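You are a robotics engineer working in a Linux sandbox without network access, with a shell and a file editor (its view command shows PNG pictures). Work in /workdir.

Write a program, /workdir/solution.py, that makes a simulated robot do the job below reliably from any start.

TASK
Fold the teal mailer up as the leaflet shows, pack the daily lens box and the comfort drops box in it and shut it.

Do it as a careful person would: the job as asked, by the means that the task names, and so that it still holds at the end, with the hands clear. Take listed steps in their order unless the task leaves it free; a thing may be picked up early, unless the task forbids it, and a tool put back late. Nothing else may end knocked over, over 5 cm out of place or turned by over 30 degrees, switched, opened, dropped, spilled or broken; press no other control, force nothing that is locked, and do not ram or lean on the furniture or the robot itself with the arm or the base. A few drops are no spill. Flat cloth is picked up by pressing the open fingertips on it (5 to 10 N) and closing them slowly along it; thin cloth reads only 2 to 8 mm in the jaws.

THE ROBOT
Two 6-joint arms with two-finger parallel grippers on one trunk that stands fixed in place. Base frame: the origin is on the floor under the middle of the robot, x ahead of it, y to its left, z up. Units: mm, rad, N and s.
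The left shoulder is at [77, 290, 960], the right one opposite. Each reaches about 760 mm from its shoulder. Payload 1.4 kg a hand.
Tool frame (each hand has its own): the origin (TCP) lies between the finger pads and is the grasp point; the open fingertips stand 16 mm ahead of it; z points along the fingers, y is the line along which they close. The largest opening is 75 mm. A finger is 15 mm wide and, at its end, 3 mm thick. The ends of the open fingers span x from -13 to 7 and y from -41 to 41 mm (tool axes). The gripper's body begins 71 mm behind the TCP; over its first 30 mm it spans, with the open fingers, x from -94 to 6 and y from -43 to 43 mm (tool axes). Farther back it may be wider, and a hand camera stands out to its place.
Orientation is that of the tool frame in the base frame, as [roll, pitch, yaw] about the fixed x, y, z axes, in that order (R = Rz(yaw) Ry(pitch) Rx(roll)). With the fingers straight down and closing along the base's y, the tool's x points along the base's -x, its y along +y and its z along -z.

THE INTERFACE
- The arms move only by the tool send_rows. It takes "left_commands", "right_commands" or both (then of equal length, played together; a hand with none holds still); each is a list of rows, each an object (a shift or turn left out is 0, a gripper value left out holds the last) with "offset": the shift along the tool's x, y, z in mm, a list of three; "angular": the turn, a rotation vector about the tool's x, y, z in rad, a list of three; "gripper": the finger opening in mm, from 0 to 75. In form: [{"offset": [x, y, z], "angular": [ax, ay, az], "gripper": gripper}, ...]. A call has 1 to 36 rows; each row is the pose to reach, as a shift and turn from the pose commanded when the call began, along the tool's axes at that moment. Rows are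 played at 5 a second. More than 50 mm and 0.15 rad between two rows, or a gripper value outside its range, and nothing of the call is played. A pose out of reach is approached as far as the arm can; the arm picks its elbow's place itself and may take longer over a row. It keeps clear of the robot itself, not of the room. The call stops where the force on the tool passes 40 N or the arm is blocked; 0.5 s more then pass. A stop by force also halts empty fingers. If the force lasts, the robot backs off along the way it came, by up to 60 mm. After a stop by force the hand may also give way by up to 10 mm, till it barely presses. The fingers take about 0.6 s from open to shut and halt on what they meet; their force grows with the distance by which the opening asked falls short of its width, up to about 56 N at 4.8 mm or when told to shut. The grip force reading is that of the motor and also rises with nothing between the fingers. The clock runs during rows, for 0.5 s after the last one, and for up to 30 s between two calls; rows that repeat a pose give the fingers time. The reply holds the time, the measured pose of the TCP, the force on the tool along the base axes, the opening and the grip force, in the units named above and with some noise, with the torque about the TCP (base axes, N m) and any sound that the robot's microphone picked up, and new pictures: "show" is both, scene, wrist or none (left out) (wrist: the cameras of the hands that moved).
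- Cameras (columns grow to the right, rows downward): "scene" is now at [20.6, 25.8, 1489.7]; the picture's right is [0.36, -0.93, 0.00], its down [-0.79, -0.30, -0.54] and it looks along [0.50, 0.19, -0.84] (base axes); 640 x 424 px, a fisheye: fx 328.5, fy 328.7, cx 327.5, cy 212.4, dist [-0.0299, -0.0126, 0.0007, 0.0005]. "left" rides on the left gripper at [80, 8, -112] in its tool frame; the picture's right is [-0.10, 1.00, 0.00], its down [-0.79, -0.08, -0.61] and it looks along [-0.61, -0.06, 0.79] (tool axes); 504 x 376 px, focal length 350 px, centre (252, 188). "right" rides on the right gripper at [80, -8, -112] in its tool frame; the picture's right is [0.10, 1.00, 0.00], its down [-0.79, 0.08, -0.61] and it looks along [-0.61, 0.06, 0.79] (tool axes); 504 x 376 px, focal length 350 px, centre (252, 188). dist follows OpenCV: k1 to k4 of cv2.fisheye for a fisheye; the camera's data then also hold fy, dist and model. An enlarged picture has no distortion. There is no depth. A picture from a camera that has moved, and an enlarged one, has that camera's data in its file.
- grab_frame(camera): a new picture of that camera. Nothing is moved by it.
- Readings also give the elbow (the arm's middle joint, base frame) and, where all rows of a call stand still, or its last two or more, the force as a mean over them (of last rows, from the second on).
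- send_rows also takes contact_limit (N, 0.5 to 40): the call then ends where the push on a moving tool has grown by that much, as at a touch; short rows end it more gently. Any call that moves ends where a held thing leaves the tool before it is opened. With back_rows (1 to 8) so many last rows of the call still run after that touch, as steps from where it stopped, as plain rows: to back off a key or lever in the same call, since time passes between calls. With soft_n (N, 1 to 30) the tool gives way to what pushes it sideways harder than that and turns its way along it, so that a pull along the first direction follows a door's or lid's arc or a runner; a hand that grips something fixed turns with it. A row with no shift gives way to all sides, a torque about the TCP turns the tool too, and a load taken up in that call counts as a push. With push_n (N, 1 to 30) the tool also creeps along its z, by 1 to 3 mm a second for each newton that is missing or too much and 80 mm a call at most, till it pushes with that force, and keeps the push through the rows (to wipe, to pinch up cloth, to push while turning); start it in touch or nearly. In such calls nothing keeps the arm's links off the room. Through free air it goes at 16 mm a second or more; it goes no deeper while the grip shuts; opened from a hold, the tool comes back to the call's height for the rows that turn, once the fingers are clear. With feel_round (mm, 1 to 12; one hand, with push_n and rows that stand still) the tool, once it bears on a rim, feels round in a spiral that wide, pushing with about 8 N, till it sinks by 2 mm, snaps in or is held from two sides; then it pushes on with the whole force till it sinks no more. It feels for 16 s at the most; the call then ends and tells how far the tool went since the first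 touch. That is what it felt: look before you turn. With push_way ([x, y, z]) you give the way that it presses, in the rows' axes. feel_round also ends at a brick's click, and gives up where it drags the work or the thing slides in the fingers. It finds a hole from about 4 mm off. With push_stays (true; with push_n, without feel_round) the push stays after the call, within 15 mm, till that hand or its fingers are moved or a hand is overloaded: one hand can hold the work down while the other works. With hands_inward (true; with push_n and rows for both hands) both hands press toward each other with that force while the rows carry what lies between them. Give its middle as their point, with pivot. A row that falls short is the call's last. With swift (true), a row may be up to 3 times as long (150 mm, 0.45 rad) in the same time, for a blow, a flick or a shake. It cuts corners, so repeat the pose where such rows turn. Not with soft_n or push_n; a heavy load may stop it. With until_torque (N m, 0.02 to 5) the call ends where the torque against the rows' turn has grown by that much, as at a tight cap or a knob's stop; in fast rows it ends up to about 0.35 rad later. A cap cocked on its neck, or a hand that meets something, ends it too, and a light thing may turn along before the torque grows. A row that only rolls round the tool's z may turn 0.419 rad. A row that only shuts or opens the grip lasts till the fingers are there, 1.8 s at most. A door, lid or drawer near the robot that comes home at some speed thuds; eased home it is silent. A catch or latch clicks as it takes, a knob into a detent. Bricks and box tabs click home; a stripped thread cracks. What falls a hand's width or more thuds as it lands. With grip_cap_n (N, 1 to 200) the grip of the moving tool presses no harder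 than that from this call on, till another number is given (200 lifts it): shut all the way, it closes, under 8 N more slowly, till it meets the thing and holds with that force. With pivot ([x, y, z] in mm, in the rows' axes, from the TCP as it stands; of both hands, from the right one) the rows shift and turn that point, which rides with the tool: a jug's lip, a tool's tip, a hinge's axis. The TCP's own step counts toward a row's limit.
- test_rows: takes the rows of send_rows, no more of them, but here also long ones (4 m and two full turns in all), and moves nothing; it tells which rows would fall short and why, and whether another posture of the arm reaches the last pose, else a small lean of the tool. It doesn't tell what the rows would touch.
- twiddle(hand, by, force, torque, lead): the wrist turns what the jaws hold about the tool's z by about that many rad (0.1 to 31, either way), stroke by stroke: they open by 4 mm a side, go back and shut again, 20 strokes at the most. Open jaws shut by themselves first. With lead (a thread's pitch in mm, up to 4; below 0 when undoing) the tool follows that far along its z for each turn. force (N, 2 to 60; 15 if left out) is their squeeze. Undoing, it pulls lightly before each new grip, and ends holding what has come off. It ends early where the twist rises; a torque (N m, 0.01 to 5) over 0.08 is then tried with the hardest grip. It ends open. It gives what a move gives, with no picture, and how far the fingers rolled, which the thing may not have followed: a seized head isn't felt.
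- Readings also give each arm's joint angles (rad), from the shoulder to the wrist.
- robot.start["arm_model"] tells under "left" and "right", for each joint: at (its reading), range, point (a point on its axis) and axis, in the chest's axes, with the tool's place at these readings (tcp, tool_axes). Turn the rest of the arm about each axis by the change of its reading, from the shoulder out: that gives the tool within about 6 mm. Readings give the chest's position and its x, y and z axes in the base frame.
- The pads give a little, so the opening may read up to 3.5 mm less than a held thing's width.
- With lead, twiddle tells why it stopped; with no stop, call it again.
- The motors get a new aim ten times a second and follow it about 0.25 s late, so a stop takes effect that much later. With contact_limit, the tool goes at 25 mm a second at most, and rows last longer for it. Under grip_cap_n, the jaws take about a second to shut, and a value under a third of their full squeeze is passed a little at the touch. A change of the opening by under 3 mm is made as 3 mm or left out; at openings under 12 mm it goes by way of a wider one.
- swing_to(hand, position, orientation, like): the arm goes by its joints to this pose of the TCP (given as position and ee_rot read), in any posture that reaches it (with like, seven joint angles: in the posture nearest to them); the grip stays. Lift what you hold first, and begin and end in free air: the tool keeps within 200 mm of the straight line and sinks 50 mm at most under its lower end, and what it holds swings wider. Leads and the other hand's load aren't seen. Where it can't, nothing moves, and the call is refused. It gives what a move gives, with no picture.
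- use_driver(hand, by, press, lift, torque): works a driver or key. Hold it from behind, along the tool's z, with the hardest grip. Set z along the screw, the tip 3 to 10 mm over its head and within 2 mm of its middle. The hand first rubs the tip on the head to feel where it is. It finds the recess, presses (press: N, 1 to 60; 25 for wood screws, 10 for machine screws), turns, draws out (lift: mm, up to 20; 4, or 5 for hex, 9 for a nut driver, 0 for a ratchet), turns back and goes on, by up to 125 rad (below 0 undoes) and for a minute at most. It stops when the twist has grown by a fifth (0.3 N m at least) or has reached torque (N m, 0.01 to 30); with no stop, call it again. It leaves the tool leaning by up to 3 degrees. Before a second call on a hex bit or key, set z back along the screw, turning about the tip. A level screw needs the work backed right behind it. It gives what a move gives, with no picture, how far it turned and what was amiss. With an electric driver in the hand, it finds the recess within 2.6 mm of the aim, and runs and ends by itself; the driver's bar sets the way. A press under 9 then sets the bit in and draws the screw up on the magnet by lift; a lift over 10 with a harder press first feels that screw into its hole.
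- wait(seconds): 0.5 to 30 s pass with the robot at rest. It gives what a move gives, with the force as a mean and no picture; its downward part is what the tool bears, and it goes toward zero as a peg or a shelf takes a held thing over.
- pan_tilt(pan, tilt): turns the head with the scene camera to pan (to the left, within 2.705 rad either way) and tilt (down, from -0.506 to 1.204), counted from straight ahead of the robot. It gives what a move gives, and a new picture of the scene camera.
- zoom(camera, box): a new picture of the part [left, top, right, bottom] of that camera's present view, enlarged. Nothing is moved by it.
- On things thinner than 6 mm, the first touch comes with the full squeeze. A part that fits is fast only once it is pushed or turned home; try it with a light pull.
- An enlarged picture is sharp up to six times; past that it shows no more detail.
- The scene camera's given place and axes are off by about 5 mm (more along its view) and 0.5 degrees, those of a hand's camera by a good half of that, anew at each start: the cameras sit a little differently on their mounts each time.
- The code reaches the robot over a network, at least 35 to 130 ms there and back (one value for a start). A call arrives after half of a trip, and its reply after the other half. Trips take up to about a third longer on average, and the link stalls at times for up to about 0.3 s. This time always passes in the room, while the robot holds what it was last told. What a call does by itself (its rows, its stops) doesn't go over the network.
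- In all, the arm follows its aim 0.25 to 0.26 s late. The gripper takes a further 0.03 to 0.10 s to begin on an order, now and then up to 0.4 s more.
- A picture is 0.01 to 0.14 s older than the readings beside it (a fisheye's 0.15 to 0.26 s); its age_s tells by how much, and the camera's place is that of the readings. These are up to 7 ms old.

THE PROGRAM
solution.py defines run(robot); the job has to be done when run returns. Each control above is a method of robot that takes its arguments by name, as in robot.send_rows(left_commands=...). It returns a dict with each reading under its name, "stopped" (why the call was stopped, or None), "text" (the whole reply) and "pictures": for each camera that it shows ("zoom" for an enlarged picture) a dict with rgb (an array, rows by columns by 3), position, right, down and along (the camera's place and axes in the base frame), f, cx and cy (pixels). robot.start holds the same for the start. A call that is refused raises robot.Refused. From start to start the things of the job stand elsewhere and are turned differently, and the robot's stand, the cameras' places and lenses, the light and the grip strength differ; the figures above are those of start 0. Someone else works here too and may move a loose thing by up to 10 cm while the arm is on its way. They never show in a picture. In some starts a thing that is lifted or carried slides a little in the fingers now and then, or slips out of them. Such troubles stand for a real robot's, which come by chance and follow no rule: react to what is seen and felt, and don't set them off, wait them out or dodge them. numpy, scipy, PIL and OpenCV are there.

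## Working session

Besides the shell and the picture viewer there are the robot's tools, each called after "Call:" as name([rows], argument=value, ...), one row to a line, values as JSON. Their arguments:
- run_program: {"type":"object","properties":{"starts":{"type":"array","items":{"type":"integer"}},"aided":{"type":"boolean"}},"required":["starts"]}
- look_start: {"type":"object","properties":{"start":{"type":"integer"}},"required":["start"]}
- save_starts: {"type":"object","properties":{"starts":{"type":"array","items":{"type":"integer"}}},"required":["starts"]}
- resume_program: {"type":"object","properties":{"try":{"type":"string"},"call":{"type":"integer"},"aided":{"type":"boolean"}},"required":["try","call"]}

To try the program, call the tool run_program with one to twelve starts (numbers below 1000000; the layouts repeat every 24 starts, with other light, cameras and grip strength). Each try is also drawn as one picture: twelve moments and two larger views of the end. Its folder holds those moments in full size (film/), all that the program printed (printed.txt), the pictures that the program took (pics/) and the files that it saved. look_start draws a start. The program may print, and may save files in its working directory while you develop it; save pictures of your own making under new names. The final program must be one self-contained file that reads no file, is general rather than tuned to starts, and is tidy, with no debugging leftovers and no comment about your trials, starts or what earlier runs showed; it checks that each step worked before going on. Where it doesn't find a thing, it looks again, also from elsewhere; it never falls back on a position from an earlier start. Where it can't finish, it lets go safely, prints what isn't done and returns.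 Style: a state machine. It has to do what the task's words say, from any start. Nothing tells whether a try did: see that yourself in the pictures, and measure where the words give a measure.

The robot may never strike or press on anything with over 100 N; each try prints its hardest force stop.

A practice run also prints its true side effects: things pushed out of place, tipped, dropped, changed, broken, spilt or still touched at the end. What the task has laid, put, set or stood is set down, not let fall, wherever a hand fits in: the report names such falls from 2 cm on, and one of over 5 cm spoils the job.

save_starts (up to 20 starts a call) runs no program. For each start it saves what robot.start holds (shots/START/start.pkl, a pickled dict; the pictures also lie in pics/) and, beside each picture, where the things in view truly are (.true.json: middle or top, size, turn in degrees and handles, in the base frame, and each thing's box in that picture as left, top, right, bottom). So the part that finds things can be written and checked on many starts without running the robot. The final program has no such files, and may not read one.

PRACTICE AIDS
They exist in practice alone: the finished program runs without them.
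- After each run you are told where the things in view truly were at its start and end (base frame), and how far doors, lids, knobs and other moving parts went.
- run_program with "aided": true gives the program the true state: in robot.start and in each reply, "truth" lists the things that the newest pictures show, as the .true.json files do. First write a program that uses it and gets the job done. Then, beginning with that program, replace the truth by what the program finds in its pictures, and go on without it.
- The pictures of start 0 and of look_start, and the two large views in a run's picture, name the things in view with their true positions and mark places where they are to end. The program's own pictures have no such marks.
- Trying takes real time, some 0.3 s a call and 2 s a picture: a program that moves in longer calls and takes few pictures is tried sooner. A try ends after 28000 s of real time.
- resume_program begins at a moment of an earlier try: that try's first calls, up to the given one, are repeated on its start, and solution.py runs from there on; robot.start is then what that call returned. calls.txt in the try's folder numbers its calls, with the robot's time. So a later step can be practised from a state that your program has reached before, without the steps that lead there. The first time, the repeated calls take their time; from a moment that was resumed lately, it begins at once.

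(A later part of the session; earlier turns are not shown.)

```bash
cd /workdir && tar czf backup/src_066.tgz src dev && wc -l src/*.py && cat dev/mk.sh && cat dev/inject.py && ls tries 2>/dev/null | tail -20; ls
```

```text
   132 src/00_head.py
   106 src/10_arm.py
    76 src/20_blank.py
   329 src/30_rig.py
   199 src/40_vision.py
    79 src/45_things.py
   107 src/50_eyes.py
   656 src/60_job.py
   254 src/62_close.py
    88 src/70_machine.py
  2026 total
#!/bin/bash
# usage: mk.sh  (overrides on stdin)
cd /workdir; cat > dev/work.py; cat src/[0-8]*.py dev/aid.py dev/work.py > solution.py; python3 -m py_compile solution.py; python3 -m pyflakes <(cat src/[0-8]*.py) 2>/dev/null | head
# fault injection, keyed by the layout
LAYOUT={0:(461,-58),1:(483,-112),2:(457,23),3:(421,-84),4:(429,-5),5:(431,53),6:(476,39),7:(460,-26),8:(415,-24),9:(433,83),10:(473,-134),11:(413,138)}
FAULTS={}; ACTIVE=[]
_run=run
def run(robot):
    if not RESUME:
        c=tpose(things(robot.start.get('truth')))[1]['centre']; n=min(LAYOUT,key=lambda n:np.hypot(*np.subtract(LAYOUT[n],c[:2])))
        ACTIVE[:]=FAULTS.get(n,[]); say('layout',n,ACTIVE)
    _run(robot)
def fault(name):
    if name in ACTIVE: ACTIVE.remove(name); say('  FAULT',name); return True
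def seat_tabs(s,hand):
    if fault('seat%d'%(len(s.latched)+1)): return False
    return Job.seat_tabs(s,hand)
Dev.seat_tabs=seat_tabs
def swing_lid(s,w,h):
    keep=LID_WAY[:]
    if fault('miss'): LID_WAY[:]=[(a,min(b,72),c) for a,b,c in keep]
    try: return Job.swing_lid(s,w,h)
    finally: LID_WAY[:]=keep
Dev.swing_lid=swing_lid
def carry(s,product,poses):
    for i,pose in enumerate(poses):
        hand=s.carried[0]
        if len(poses)==4 and i>=1 and fault('drop%d%s'%(i,product.name[0])):
            s.rig.move(hand,hand.aim.pose.toward(pose,0.55),pace=25); s.rig.set_grip(hand,70); s.rig.set_grip(hand,0,newtons=10); s.note('dropped')
        Job.carry(s,product,[pose])
Dev.carry=carry
PRODS[:]=[]
__pycache__
backup
dev
pics
runs
shots
solution.py
src
start0
```

```bash
cd /workdir && cat src/00_head.py src/10_arm.py
```

```text
"""Folds the teal mailer, packs the lens box and the drops box in it and shuts it.

Units are mm, N and s; the angles of creases and of leaning tools are in degrees.
The mailer's own frame has its origin on the table under the middle of its base,
u toward the lid, v to the left and z up.
"""
from collections import Counter, namedtuple
from contextlib import suppress
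from functools import partial
from itertools import product as combinations

import cv2
import numpy as np
from scipy.optimize import least_squares
from scipy.spatial.transform import Rotation

X, Y, Z = np.eye(3)
MIRROR = np.diag([1.0, -1.0, 1.0])
TABLE = 740.0


class Trouble(Exception):
    """A step could not be carried out as planned."""


# ---------------------------------------------------------------- geometry

def unit(v):
    return np.asarray(v, float) / np.linalg.norm(v)


def cross(a, b):
    return np.array([a[1] * b[2] - a[2] * b[1], a[2] * b[0] - a[0] * b[2], a[0] * b[1] - a[1] * b[0]])


def sind(degrees):
    return np.sin(np.radians(degrees))


def cosd(degrees):
    return np.cos(np.radians(degrees))


def rotation(vector):
    return cv2.Rodrigues(np.asarray(vector, float))[0]


def rotation_vector(matrix):
    return Rotation.from_matrix(matrix).as_rotvec()


def turn(axis, degrees):
    return rotation(np.asarray(axis, float) * np.radians(degrees))


def pointing(fingers, closing):
    """Tool axes with the fingers along one direction, closing as nearly as can be along another."""
    z = unit(fingers)
    y = unit(closing - z * (z @ closing))
    return np.column_stack([cross(y, z), y, z])


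def leaning(toward, tilt, camera):
    """Tool axes for fingers that point down, tilted toward one bearing, with the camera at another."""
    return turn([sind(toward), -cosd(toward), 0], tilt) @ turn(Z, camera) @ np.diag([1.0, -1.0, -1.0])


def steps(start, end, step):
    return np.linspace(start, end, int(np.ceil(abs(end - start) / step)) + 1)


def pairs(items):
    return zip(items, items[1:])


def between(start, end, step):
    """Tuples of numbers from start to end, none of which changes by more than a step at a time."""
    return np.linspace(start, end, int(np.abs(np.subtract(end, start)).max() / step) + 2)


class Pose(namedtuple('Pose', 'p R')):
    """A place and its axes."""

    def at(self, *point):
        return self.p + self.R @ np.ravel(point)

    def map(self, points):
        return self.p + points @ self.R.T

    def local(self, points):
        return (points - self.p) @ self.R

    def then(self, other):
        return Pose(self.at(other.p), self.R @ other.R)

    def inverted(self):
        return Pose(-self.p @ self.R, self.R.T)

    def shifted(self, by):
        return Pose(self.p + by, self.R)

    def toward(self, other, share):
        swing = rotation_vector(self.R.T @ other.R)
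        return Pose(self.p + share * (other.p - self.p), self.R @ rotation(share * swing))

    def gap(self, other):
        """Distance in mm and angle in rad to another pose."""
        return np.linalg.norm(other.p - self.p), np.linalg.norm(rotation_vector(self.R.T @ other.R))

    def mirrored(self, side):
        return self if side > 0 else Pose(MIRROR @ self.p, MIRROR @ self.R @ MIRROR)


ORIGIN = Pose(np.zeros(3), np.eye(3))


def flat(x, y, yaw, z=0.0):
    return Pose(np.array([x, y, z]), turn(Z, yaw))


def on_table(x, y, yaw):
    return flat(x, y, yaw, TABLE)


def yaw_of(pose):
    return np.degrees(np.arctan2(pose.R[1, 0], pose.R[0, 0]))


def levelled(pose):
    return on_table(*pose.p[:2], yaw_of(pose))


# ---------------------------------------------------------------- arms

JOINT_LOW = np.array([-2.583, -1.535, 0.3, -1.535, 0.035, -2.059])
JOINT_HIGH = np.array([3.019, 2.059, 3.054, 1.535, 3.106, 2.059])
JOINT_ROOM = 0.11       # rad that the joints are to keep from their limits
ARM_BASE = np.array([60.0, -300.0, 960.0])
UPPER_ARM, FOREARM, FOREARM_BEND, WRIST_LINK = 264.0, 252.24, 0.2402, 74.0
WRIST_IN_TOOL = np.array([-44.0, 0.0, -166.3])
STIFFNESS = np.array([300.0, 300.0, 300.0, 14.0, 10.0, 10.0])       # N m per rad
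FRICTION_LAG = np.array([1.0, 4.5, 2.5, 10.0, 11.0, 10.0]) / 1000   # rad
GEAR_SAG = np.array([0.0, -0.6, -2.0, -8.0, -5.0, 0.0]) / 1000      # rad per N m of weight borne
LINK_WEIGHTS = np.array([6.9, 11.8, 9.5, 3.9, 5.9])
TIP = np.array([1.5, 0.0, 16.0])

# Capsules round the hand (link 0), wrist (1) and forearm (2): link, two ends, radius.
CAPSULES = np.array([
    (0, -5, 0, 5, -70, 0, -58, 8), (0, -5, 28, -85, -80, 28, -85, 17), (0, -5, -28, -85, -80, -28, -85, 17),
    (0, -44, 0, -100, -44, 0, -160, 34), (0, -20, -4, -122, 85, -8, -120, 8), (0, 86, -8, -120, 88, -8, -120, 17),
    (1, 0, 0, 0, -55, 0, 0, 41), (1, -30, 0, -20, 0, 0, -74, 39), (1, 0, -15, -74, 0, 15, -74, 41),
    (2, 0, 0, 0, 0, 0, -200, 43)], float)
FINGER_BALLS = np.array([(1.5, 1, 13, 5), (-2, 2, 2, 8), (-5, 3, -12, 11), (-3, 5, -30, 11), (-24, 5, -30, 12),
                         (-3, 8, -52, 12), (-28, 8, -52, 13), (-55, 8, -52, 13)], float)


def right_arm(q):
    """Shoulder, elbow, both wrist joints, tool pose and the joints' axes of the right arm."""
    out = np.array([np.cos(q[0]), np.sin(q[0]), 0.0])
    across = cross(Z, out)
    upper, fore, link = (out * np.sin(a) + Z * np.cos(a) for a in (q[1], q[1] + q[2] - FOREARM_BEND, q[1:4].sum()))
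    points = ARM_BASE + np.cumsum([20 * out, UPPER_ARM * upper, FOREARM * fore, WRIST_LINK * link], axis=0)
    normal = cross(across, link)
    z = np.cos(q[4]) * across + np.sin(q[4]) * link
    x = np.cos(q[5]) * normal + np.sin(q[5]) * cross(z, normal)
    axes = np.column_stack([x, cross(z, x), z])
    return points, Pose(points[3] - axes @ WRIST_IN_TOOL, axes), np.array([Z, across, across, across, normal, z])


def forward(side, q):
    return right_arm(q)[1].mirrored(-side)


def inverse(side, pose):
    """Joint angles for a tool pose. They lie beyond their limits where it is out of reach."""
    pose = pose.mirrored(-side)
    wrist = pose.at(WRIST_IN_TOOL) - ARM_BASE
    bearing = np.arctan2(wrist[1], wrist[0])
    out = np.array([np.cos(bearing), np.sin(bearing), 0.0])
    across, z = cross(Z, out), pose.R[:, 2]
    link = unit(z - (z @ across) * across)
    normal = cross(across, link)
    joint = wrist - WRIST_LINK * link - 20 * out
    fold = np.clip((joint @ joint - UPPER_ARM ** 2 - FOREARM ** 2) / (2 * UPPER_ARM * FOREARM), -1, 1)
    shoulder = np.arctan2(joint @ out, joint[2]) - np.arctan2(FOREARM * np.sqrt(1 - fold ** 2), UPPER_ARM + FOREARM * fold)
    elbow = np.arccos(fold) + FOREARM_BEND
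    pitch = (np.arctan2(link @ out, link[2]) - shoulder - elbow + np.pi) % (2 * np.pi) - np.pi
    return np.array([bearing, shoulder, elbow, pitch, np.arccos(np.clip(z @ across, -1, 1)),
                     np.arctan2(-pose.R[:, 1] @ normal, pose.R[:, 0] @ normal)])


def joint_torques(q, forces):
    """Torques in N m that right-arm forces [(last joint, point, force), ...] put on the joints."""
    points, _, axes = right_arm(q)
    origins = np.array([ARM_BASE, *points, points[3]])
    torques = np.zeros(6)
    for last, point, force in forces:
        torques[:last] += (np.cross(point - origins, force) * axes).sum(1)[:last] / 1000
    return torques


def sag(q):
    """How far the links hang beyond what the motors read."""
    points, tool, _ = right_arm(q)
    places = [*points, tool.at(-40, 0, -90)]
    return -GEAR_SAG * joint_torques(q, [(min(i + 1, 5), p, -Z * w) for i, (p, w) in enumerate(zip(places, LINK_WEIGHTS))])


def arm_balls(side, q, grip):
    """Centres and radii of balls that cover fingers, hand, wrist and forearm."""
    points, tool, axes = right_arm(q)
    links = [tool]
    for a, b in ((points[2], points[3]), (points[1], points[2])):
        links.append(Pose(b, pointing(b - a, axes[1])))
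    share = np.linspace(0, 1, 6)[:, None]
    centres = [links[int(c[0])].map(c[1:4] * (1 - share) + c[4:7] * share) for c in CAPSULES]
    for finger in (1, -1):
        centres.append(tool.map((FINGER_BALLS[:, :3] + Y * grip / 2) * [1, finger, 1]))
    radii = np.concatenate([np.repeat(CAPSULES[:, 7], 6), FINGER_BALLS[:, 3], FINGER_BALLS[:, 3]])
    return np.vstack(centres) * [1, -side, 1], radii


def tip_corner(axes, way, grip=0.0):
    """The corner of the fingertips that lies farthest along a direction, in tool axes."""
    corners = np.array([(x, y * (grip / 2 + 2.5), 16.0) for x in (-4, 7) for y in (1, -1)])
    return corners[np.argmax(corners @ axes.T @ way)]


def placing(point, axes, tool_point=TIP):
    """The tool pose with these axes that has one of its points at the given place."""
    return Pose(point - axes @ np.asarray(tool_point, float), axes)


def touching(point, axes, way, grip=0.0):
    """The tool pose whose foremost fingertip corner along a direction is at the given place."""
    return placing(point, axes, tip_corner(axes, way, grip))
```

```bash
cd /workdir && cat src/20_blank.py src/30_rig.py
```

```text
# ---------------------------------------------------------------- the mailer

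CARD = 3.0
Panel = namedtuple('Panel', 'parent pivot axis outline')


def arc(u, v, radius, start, end):
    return [(u + radius * cosd(a), v + radius * sind(a)) for a in np.linspace(start, end, 6)]


def oblong(u0, u1, v0, v1):
    return [(u0, v0), (u1, v0), (u1, v1), (u0, v1)]


def die_cut():
    """The panels of the flat blank, parents first. A crease's angle grows as its panel folds up."""
    tuck = [(219.5, -72.5), *arc(257.5, -52.5, 20, -90, 0), *arc(257.5, 52.5, 20, 0, 90), (219.5, 72.5)]
    front = [(-54, -85), (-54, 85), (-117, 85), *arc(-117, 0, 11, 90, -90), (-117, -85)]
    ear = np.array([(57.2, 85), (114.8, 85), (112.6, 110), (98.4, 135), (60.5, 135), (57.2, 131)])
    inner = [(-51.3, 158.4), (51.3, 158.4), (47.8, 219.3), (-47.8, 219.3)]
    wing = [(120, 76.5), (214, 76.5), (195.8, 131.1), (162.8, 131.1), (142, 116), (131, 106), (125, 97), (122, 88)]
    panels = {'base': (None, (0, 0), Z, oblong(-54, 54, -88, 88)),
              'front': ('base', (-54, 0), Y, front),
              'back': ('base', (54, 0), -Y, oblong(54, 117.5, -85, 85)),
              'lid': ('back', (117.5, 0), -Y, oblong(117.5, 219.5, -76.5, 76.5)),
              'tuck': ('lid', (219.5, 0), -Y, tuck)}
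    for side in (1, -1):
        for name, parent, v, outline in (('front ear', 'front', 85, ear * [-1, 1]), ('back ear', 'back', 85, ear),
                                         ('outer', 'base', 88, oblong(-55, 55, 88, 151.4)),
                                         ('top', ('outer', side), 151.4, oblong(-51, 51, 151.4, 158.4)),
                                         ('inner', ('top', side), 158.4, inner), ('wing', 'lid', 76.5, wing)):
            panels[name, side] = (parent, (0, side * v), side * X, np.array(outline) * [1, side])
    return {name: Panel(parent, np.array([*pivot, CARD / 2]), axis, np.array(outline, float))
            for name, (parent, pivot, axis, outline) in panels.items()}


PANELS = die_cut()


class Mailer:
    """Where the mailer is and how far each crease is folded."""

    def __init__(self, pose, angles=None):
        self.pose = pose
        self.angles = {name: 0.0 for name in PANELS if name != 'base'}
        self.angles.update(angles or {})

    def folded(self, angles):
        return Mailer(self.pose, {**self.angles, **angles})

    def nudged(self, change, creases=()):
        """The mailer shifted (mm), turned about its origin (degrees) and with some creases folded further."""
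        pose = Pose(self.pose.p + change[:3], rotation(np.radians(change[3:6])) @ self.pose.R)
        return Mailer(pose, {**self.angles, **{name: self.angles[name] + by for name, by in zip(creases, change[6:])}})

    def frames(self):
        """For each panel, the pose that takes places on the flat blank to where they are now."""
        frames = {'base': self.pose}
        for name, angle in self.angles.items():
            panel = PANELS[name]
            axes = turn(panel.axis, angle)
            frames[name] = frames[panel.parent].then(Pose(panel.pivot - axes @ panel.pivot, axes))
        return frames

    def corners(self):
        return np.vstack([frame.map(np.insert(PANELS[name].outline, 2, 0, axis=1)) for name, frame in self.frames().items()])

    def blocks(self):
        """The panels as blocks: the pose of the middle and the half sizes."""
        blocks = []
        for name, frame in self.frames().items():
            low, high = PANELS[name].outline.min(0), PANELS[name].outline.max(0)
            blocks.append((Pose(frame.at(*(low + high) / 2, CARD / 2), frame.R), [*(high - low) / 2, CARD / 2]))
        return blocks


# ---------------------------------------------------------------- moving the hands

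ROW_SHIFT, ROW_TURN, ROWS_A_CALL = 45.0, 0.14, 36
PARKED = placing(np.array([270.0, 460.0, 935.0]), leaning(0, 0, 200))
TRUNK = [(ORIGIN.shifted([40, 0, 830]), [121, 405, 30]), *((ORIGIN.shifted([60, y, 890]), [55, 65, 30]) for y in (300, -300))]

HARDEST_HOLD = 32.0     # a hand that holds the work down eases off above this reading, well short of a stop by force
NO_PUSH = np.zeros(3)

# A place on a hand's way: the tool's true pose, the opening, and the force that the fingertips are to exert there.
Way = namedtuple('Way', 'pose grip push', defaults=(None, NO_PUSH))


class Hand:
    """One arm: what it reads, what it was told, and how far both are from where it truly is."""

    def __init__(self, name, side):
        self.name, self.side = name, side
        self.offsets = np.zeros(6)      # true joint angles less the readings, without the sag
        self.mount = None               # the pose of the hand's camera in the tool's frame
        self.trim = np.zeros(6)         # what has to be added to the joints' aims where the hand is now
        self.slack = np.zeros(6)        # the way, -1 to 1, in which each joint's friction was last taken up
        self.reading = self.command = self.aim = self.grip = self.width = self.force = None

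    def read(self, reply):
        self.reading = Pose(np.array(reply[self.name + '_position'], float),
                            Rotation.from_euler('xyz', reply[self.name + '_ee_rot']).as_matrix())
        self.width = reply[self.name + '_width']
        self.force = np.array(reply[self.name + '_contact_force'], float)

    def joints(self, pose):
        return inverse(self.side, pose)

    def margin(self, pose):
        """How far the joints and their readings are from their limits in a pose."""
        q = self.joints(pose) - [0 * self.offsets, self.offsets]
        return np.minimum(q - JOINT_LOW, JOINT_HIGH - q).min()

    def relieved(self, pose):
        """The pose, swung about the fingertips by as little as keeps the joints well off their limits."""
        if self.margin(pose) >= JOINT_ROOM:
            return pose
        swung = {angle: placing(pose.at(TIP), turn(Z, angle) @ pose.R) for angle in range(-20, 21)}
        return swung[max(swung, key=lambda angle: min(self.margin(swung[angle]), JOINT_ROOM) - 0.005 * abs(angle))]

    def reaching(self, pose):
        """The relieved pose, which has to be within reach."""
        pose = self.relieved(pose)
        if self.margin(pose) < 0:
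            raise Trouble(f'a pose is out of the {self.name} arm\'s reach')
        return pose

    def balls(self, pose, grip):
        return arm_balls(self.side, self.joints(pose), grip)

    def torques(self, q, push):
        """What the joints bear while the fingertips exert a force."""
        return joint_torques(q, [(6, right_arm(q)[1].at(TIP), push * [1, -self.side, 1])])

    def pose(self):
        """Where the tool truly is."""
        q = self.joints(self.reading)
        flex = 0 if self.aim is None else GEAR_SAG * self.torques(q, self.aim.push)
        return forward(self.side, q + self.offsets + sag(q) + flex)

    def gripping(self):
        return self.width > self.grip + 1

    def lag(self):
        """From where the fingertips are to where they should be."""
        return self.aim.pose.at(TIP) - self.pose().at(TIP)

    def compliance(self):
        """The fingertips' give in mm per N."""
        q = self.joints(self.aim.pose)
        levers = np.array([self.torques(q, way) for way in (X, Y, Z)])
        return 1000 * levers * (1 / STIFFNESS - GEAR_SAG) @ levers.T

    def wanted(self, way):
        """The joint aims that would hold the tool at this place on its way, but for friction."""
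        q = self.joints(way.pose)
        return q - self.offsets - sag(q) + self.torques(q, way.push) * (1 / STIFFNESS - GEAR_SAG)

    def order(self, way):
        """The pose to command so that the tool truly comes to this place on its way."""
        wanted = self.wanted(way)
        self.slack = np.clip(self.slack + (wanted - self.wanted(self.aim)) / FRICTION_LAG, -1, 1)
        self.aim = way
        return forward(self.side, wanted + self.trim + self.slack * FRICTION_LAG)

    def forget(self):
        """Take the hand's aim to be where it is, as after a stop."""
        self.aim = None
        self.command, self.aim, self.trim, self.slack = self.reading, Way(self.pose()), np.zeros(6), np.zeros(6)


def given_pose(data):
    """The pose of a camera as its data tell it."""
    axes = Rotation.from_matrix(np.column_stack([data['right'], data['down'], data['along']])).as_matrix()
    return Pose(np.array(data['position'], float), axes)


def rows_between(a, b, pace):
    distance, angle = a.gap(b)
    return max(1, int(np.ceil(max(distance / pace, angle / ROW_TURN))))


class Rig:
    """Moves the hands in true coordinates."""

    def __init__(self, robot):
        self.robot = robot
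        self.left, self.right = Hand('left', 1), Hand('right', -1)
        self.hands = {1: self.left, -1: self.right}
        self.clicks = 0
        self.take(robot.start)
        for hand in self.hands.values():
            hand.forget()
            hand.grip = min(hand.width, 75)
            hand.mount = hand.reading.inverted().then(given_pose(robot.start['pictures'][hand.name]))

    def take(self, reply):
        self.reply = reply
        self.clicks += sum(line.count('click') for line in reply['text'].splitlines() if line.startswith('heard'))
        for hand in self.hands.values():
            hand.read(reply)
        return reply

    def play(self, rows, **options):
        """Sends rows {hand: [(commanded pose, opening), ...]}. Returns False if they were stopped."""
        for first in range(0, len(next(iter(rows.values()))), ROWS_A_CALL):
            call = {}
            for hand, poses in rows.items():
                call[hand.name + '_commands'] = [
                    {'offset': hand.command.local(pose.p).tolist(), 'gripper': float(grip),
                     'angular': rotation_vector(hand.command.R.T @ pose.R).tolist()}
                    for pose, grip in poses[first:first + ROWS_A_CALL]]
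            verdict = self.robot.test_rows(**call)['text']
            if 'fall short' in verdict:
                for hand in rows:
                    hand.aim = Way(hand.pose())
                raise Trouble('a move would fall short: ' + verdict[:300])
            reply = self.take(self.robot.send_rows(**call, **options))
            for hand, poses in rows.items():
                hand.command, hand.grip = poses[first:first + ROWS_A_CALL][-1]
            if reply['stopped']:
                for hand in self.hands.values():
                    hand.forget()
                return False
        return True

    def follow(self, paths, pace=ROW_SHIFT, hold=0, **options):
        """Takes hands along {hand: [Way, ...]} in step, at most pace mm a row, then holds for some rows."""
        paths = {hand: [way._replace(pose=hand.reaching(way.pose)) for way in path] for hand, path in paths.items()}
        rows = {hand: [(hand.command, hand.grip)] for hand in paths}
        for i in range(max(map(len, paths.values()))):
            ways = {hand: path[min(i, len(path) - 1)] for hand, path in paths.items()}
            starts = {hand: hand.aim for hand in paths}
            count = max(rows_between(starts[hand].pose, way.pose, pace) for hand, way in ways.items())
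            for share in np.arange(1, count + 1) / count:
                orders = {hand: hand.order(blend(starts[hand], way, share)) for hand, way in ways.items()}
                parts = max(rows_between(rows[hand][-1][0], order, ROW_SHIFT + 4) for hand, order in orders.items())
                for hand, order in orders.items():
                    last, grip = rows[hand][-1]
                    grip = grip if ways[hand].grip is None else ways[hand].grip
                    rows[hand] += [(last.toward(order, (k + 1) / parts), grip) for k in range(parts)]
        return self.play({hand: poses[1:] + poses[-1:] * hold for hand, poses in rows.items()}, **options)

    def go(self, paths, **options):
        """As follow, but carries on where card only slid between the fingers; any other stop is trouble."""
        overloaded = {hand: [hand.aim._replace(push=hand.aim.push + Z * (hand.force[2] - HARDEST_HOLD + 3))]
                      for hand in self.hands.values() if hand.force[2] > HARDEST_HOLD}
        paths = {**overloaded, **paths}
        resting = {**{hand: [hand.aim] for hand in self.hands.values()}, **overloaded}
        for _ in range(6):
            if self.follow(paths, **options):
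                return
            if 'left the tool' not in self.reply['stopped']:
                break
            paths = {**resting, **{hand: remainder(path, hand.aim.pose) for hand, path in paths.items()}}
        raise Trouble('a move was stopped: ' + self.reply['stopped'])

    def move(self, hand, pose, grip=None, push=NO_PUSH, **options):
        self.go({hand: [Way(pose, grip, push)]}, **options)

    def strive(self, hand, path, limit, stride=2, helper=None):
        """Takes a hand along a path against a load, pushing the harder the more it lags, up to a limit in N.

        The other hand does the same along the helper path, if there is one.
        """
        paths = {hand: path} if helper is None else {hand: path, self.hands[-hand.side]: helper}
        extras = {hand: np.zeros(3) for hand in paths}
        for first in range(0, len(path) + 2 * stride, stride):
            if first >= len(path) and all(np.linalg.norm(hand.lag()) < 1.5 for hand in paths):
                break
            legs = {hand: ways[min(first, len(path) - 1):first + stride] for hand, ways in paths.items()}
            self.go({hand: [way._replace(push=capped(way.push + extras[hand], limit)) for way in ways]
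                     for hand, ways in legs.items()})
            extras = {hand: hand.aim.push - ways[-1].push + 0.7 * np.linalg.solve(hand.compliance() + 0.8 * np.eye(3), hand.lag())
                      for hand, ways in legs.items()}

    def ease(self, hand, path, **options):
        """Takes a hand along a path while its push fades away."""
        shares = np.clip(np.linspace(1, -0.4, len(path)), 0, 1)
        self.go({hand: [way._replace(push=hand.aim.push * share) for way, share in zip(path, shares)]}, **options)

    def set_grip(self, hand, grip, newtons=200):
        self.go({hand: [hand.aim._replace(grip=grip)]}, hold=2, grip_cap_n=newtons)

    def settle(self, *hands, tolerance=0.8):
        """Takes out what the soft joints leave between the aim of free hands and their readings."""
        for _ in range(3):
            off = [hand for hand in hands if np.linalg.norm(hand.lag()) > tolerance]
            if not off:
                return
            for hand in off:
                error = hand.joints(hand.aim.pose) - hand.joints(hand.pose())
                slack = np.clip(hand.slack + 2 * error / FRICTION_LAG * (error * hand.slack < 0), -1, 1)
                hand.trim, hand.slack = np.clip(hand.trim + 0.8 * error, -0.03, 0.03), slack
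            self.go({hand: [hand.aim] for hand in off}, hold=1)

    def anchor(self, hand):
        """Commands the present aim of a free hand outright, so that the rows that follow start from a known pose."""
        hand.trim = np.zeros(6)
        order = hand.order(hand.aim)
        self.take(self.robot.swing_to(
            hand=hand.name, position=order.p.tolist(), orientation=Rotation.from_matrix(order.R).as_euler('xyz').tolist(),
            like=np.insert(hand.joints(order), 2, 0.0).tolist()))
        hand.command = order

    def wait(self, seconds):
        self.take(self.robot.wait(seconds=seconds))

    def can_reach(self, hand, pose):
        pose = hand.relieved(pose)
        return hand.margin(pose) > JOINT_ROOM / 2 and room_round(hand.balls(pose, hand.grip), TRUNK) > 10

    def clearance(self, hand, blocks, grip):
        """A function that gives the room round the arm at given joint angles."""
        other = self.hands[-hand.side]
        other_centres, other_radii = other.balls(other.aim.pose, other.grip)
        blocks = stacked(blocks + TRUNK)

        def room(q):
            centres, radii = arm_balls(hand.side, q, grip)
            apart = np.linalg.norm(centres[:, None] - other_centres, axis=2) - other_radii
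            return (np.minimum.reduce([distances(blocks, centres), apart.min(1), centres[:, 2] - TABLE]) - radii).min()
        return room

    def travel(self, hand, pose, blocks, grip=None):
        """Takes a hand to a pose by its joints, on a way that keeps clear of the blocks and the other arm."""
        grip = hand.grip if grip is None else grip
        route = plan_route(hand, hand.joints(hand.aim.pose), hand.joints(hand.reaching(pose)), self.clearance(hand, blocks, grip))
        if abs(grip - hand.grip) > 1 and grip < hand.grip:
            self.set_grip(hand, grip)
        hand.trim = np.zeros(6)
        self.go({hand: [Way(forward(hand.side, q), grip) for q in route]})


def stacked(blocks):
    """The middles, axes and half sizes of blocks, as arrays."""
    return [np.array(column) for column in zip(*((*pose, half) for pose, half in blocks))]


def distances(blocks, points):
    """How far each point is from the nearest of some stacked blocks."""
    middles, axes, halves = blocks
    return np.linalg.norm(np.maximum(np.abs((points - middles[:, None]) @ axes) - halves[:, None], 0), axis=2).min(0)


def room_round(balls, blocks):
    centres, radii = balls
    return (distances(stacked(blocks), centres) - radii).min()


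def capped(vector, limit):
    return vector * limit / max(np.linalg.norm(vector), limit)


def remainder(path, pose):
    """What is left of a path from its nearest place to a pose."""
    return path[np.argmin([np.dot(pose.gap(way.pose), [1, 100]) for way in path]):]


def blend(a, b, share):
    return Way(a.pose.toward(b.pose, share), b.grip, a.push + share * (b.push - a.push))


def joint_steps(side, a, b, shift, angle):
    """Joint angles from a (left out) to b, so close that the tool moves by no more than shift and angle between them."""
    poses = [forward(side, a + (b - a) * share) for share in np.linspace(0, 1, 5)]
    steps = np.max([p.gap(q) for p, q in zip(poses, poses[1:])], axis=0) / [shift, angle]
    count = max(1, int(np.ceil(4 * steps.max())))
    return [a + (b - a) * (k + 1) / count for k in range(count)]


def plan_route(hand, start, goal, room, margin=22.0):
    """Joint angles from start to goal, straight or by way of one or two postures, that leave room round the arm."""
    side = hand.side
    ends = [(forward(side, q), min(room(q), margin) - 2) for q in (start, goal)]

    def free(a, b):
        steps = joint_steps(side, a, b, 12, 0.07)
        for q in steps[len(steps) // 2::-4] + steps[::-1]:
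            pose = forward(side, q)
            needed = min(near + 0.15 * np.dot(pose.gap(end), [1, 100]) for end, near in ends)
            if room(q) < min(margin, needed):
                return False
        return True

    def vias():
        yield []
        random = np.random.default_rng(0)
        for spread in np.repeat(np.linspace(0.3, 1.6, 14), 30):
            posts = []
            for share in ([random.uniform(0.1, 0.9)] if random.random() < 0.5 else [0.1, 0.9]):
                pose = forward(side, start + share * (goal - start))
                shift = (random.normal(size=3) * 60 + [0, 40 * side, 70]) * spread
                posts.append(Pose(pose.p + shift, rotation(random.normal(size=3) * 0.2 * spread) @ pose.R))
            if all(hand.margin(post) > JOINT_ROOM and room(hand.joints(post)) > margin for post in posts):
                yield [hand.joints(post) for post in posts]

    for posts in vias():
        legs = list(zip([start, *posts], [*posts, goal]))
        if all(free(a, b) for a, b in legs):
            return [q for a, b in legs for q in joint_steps(side, a, b, ROW_SHIFT - 6, ROW_TURN - 0.025)]
    raise Trouble('no free way for the arm')
```

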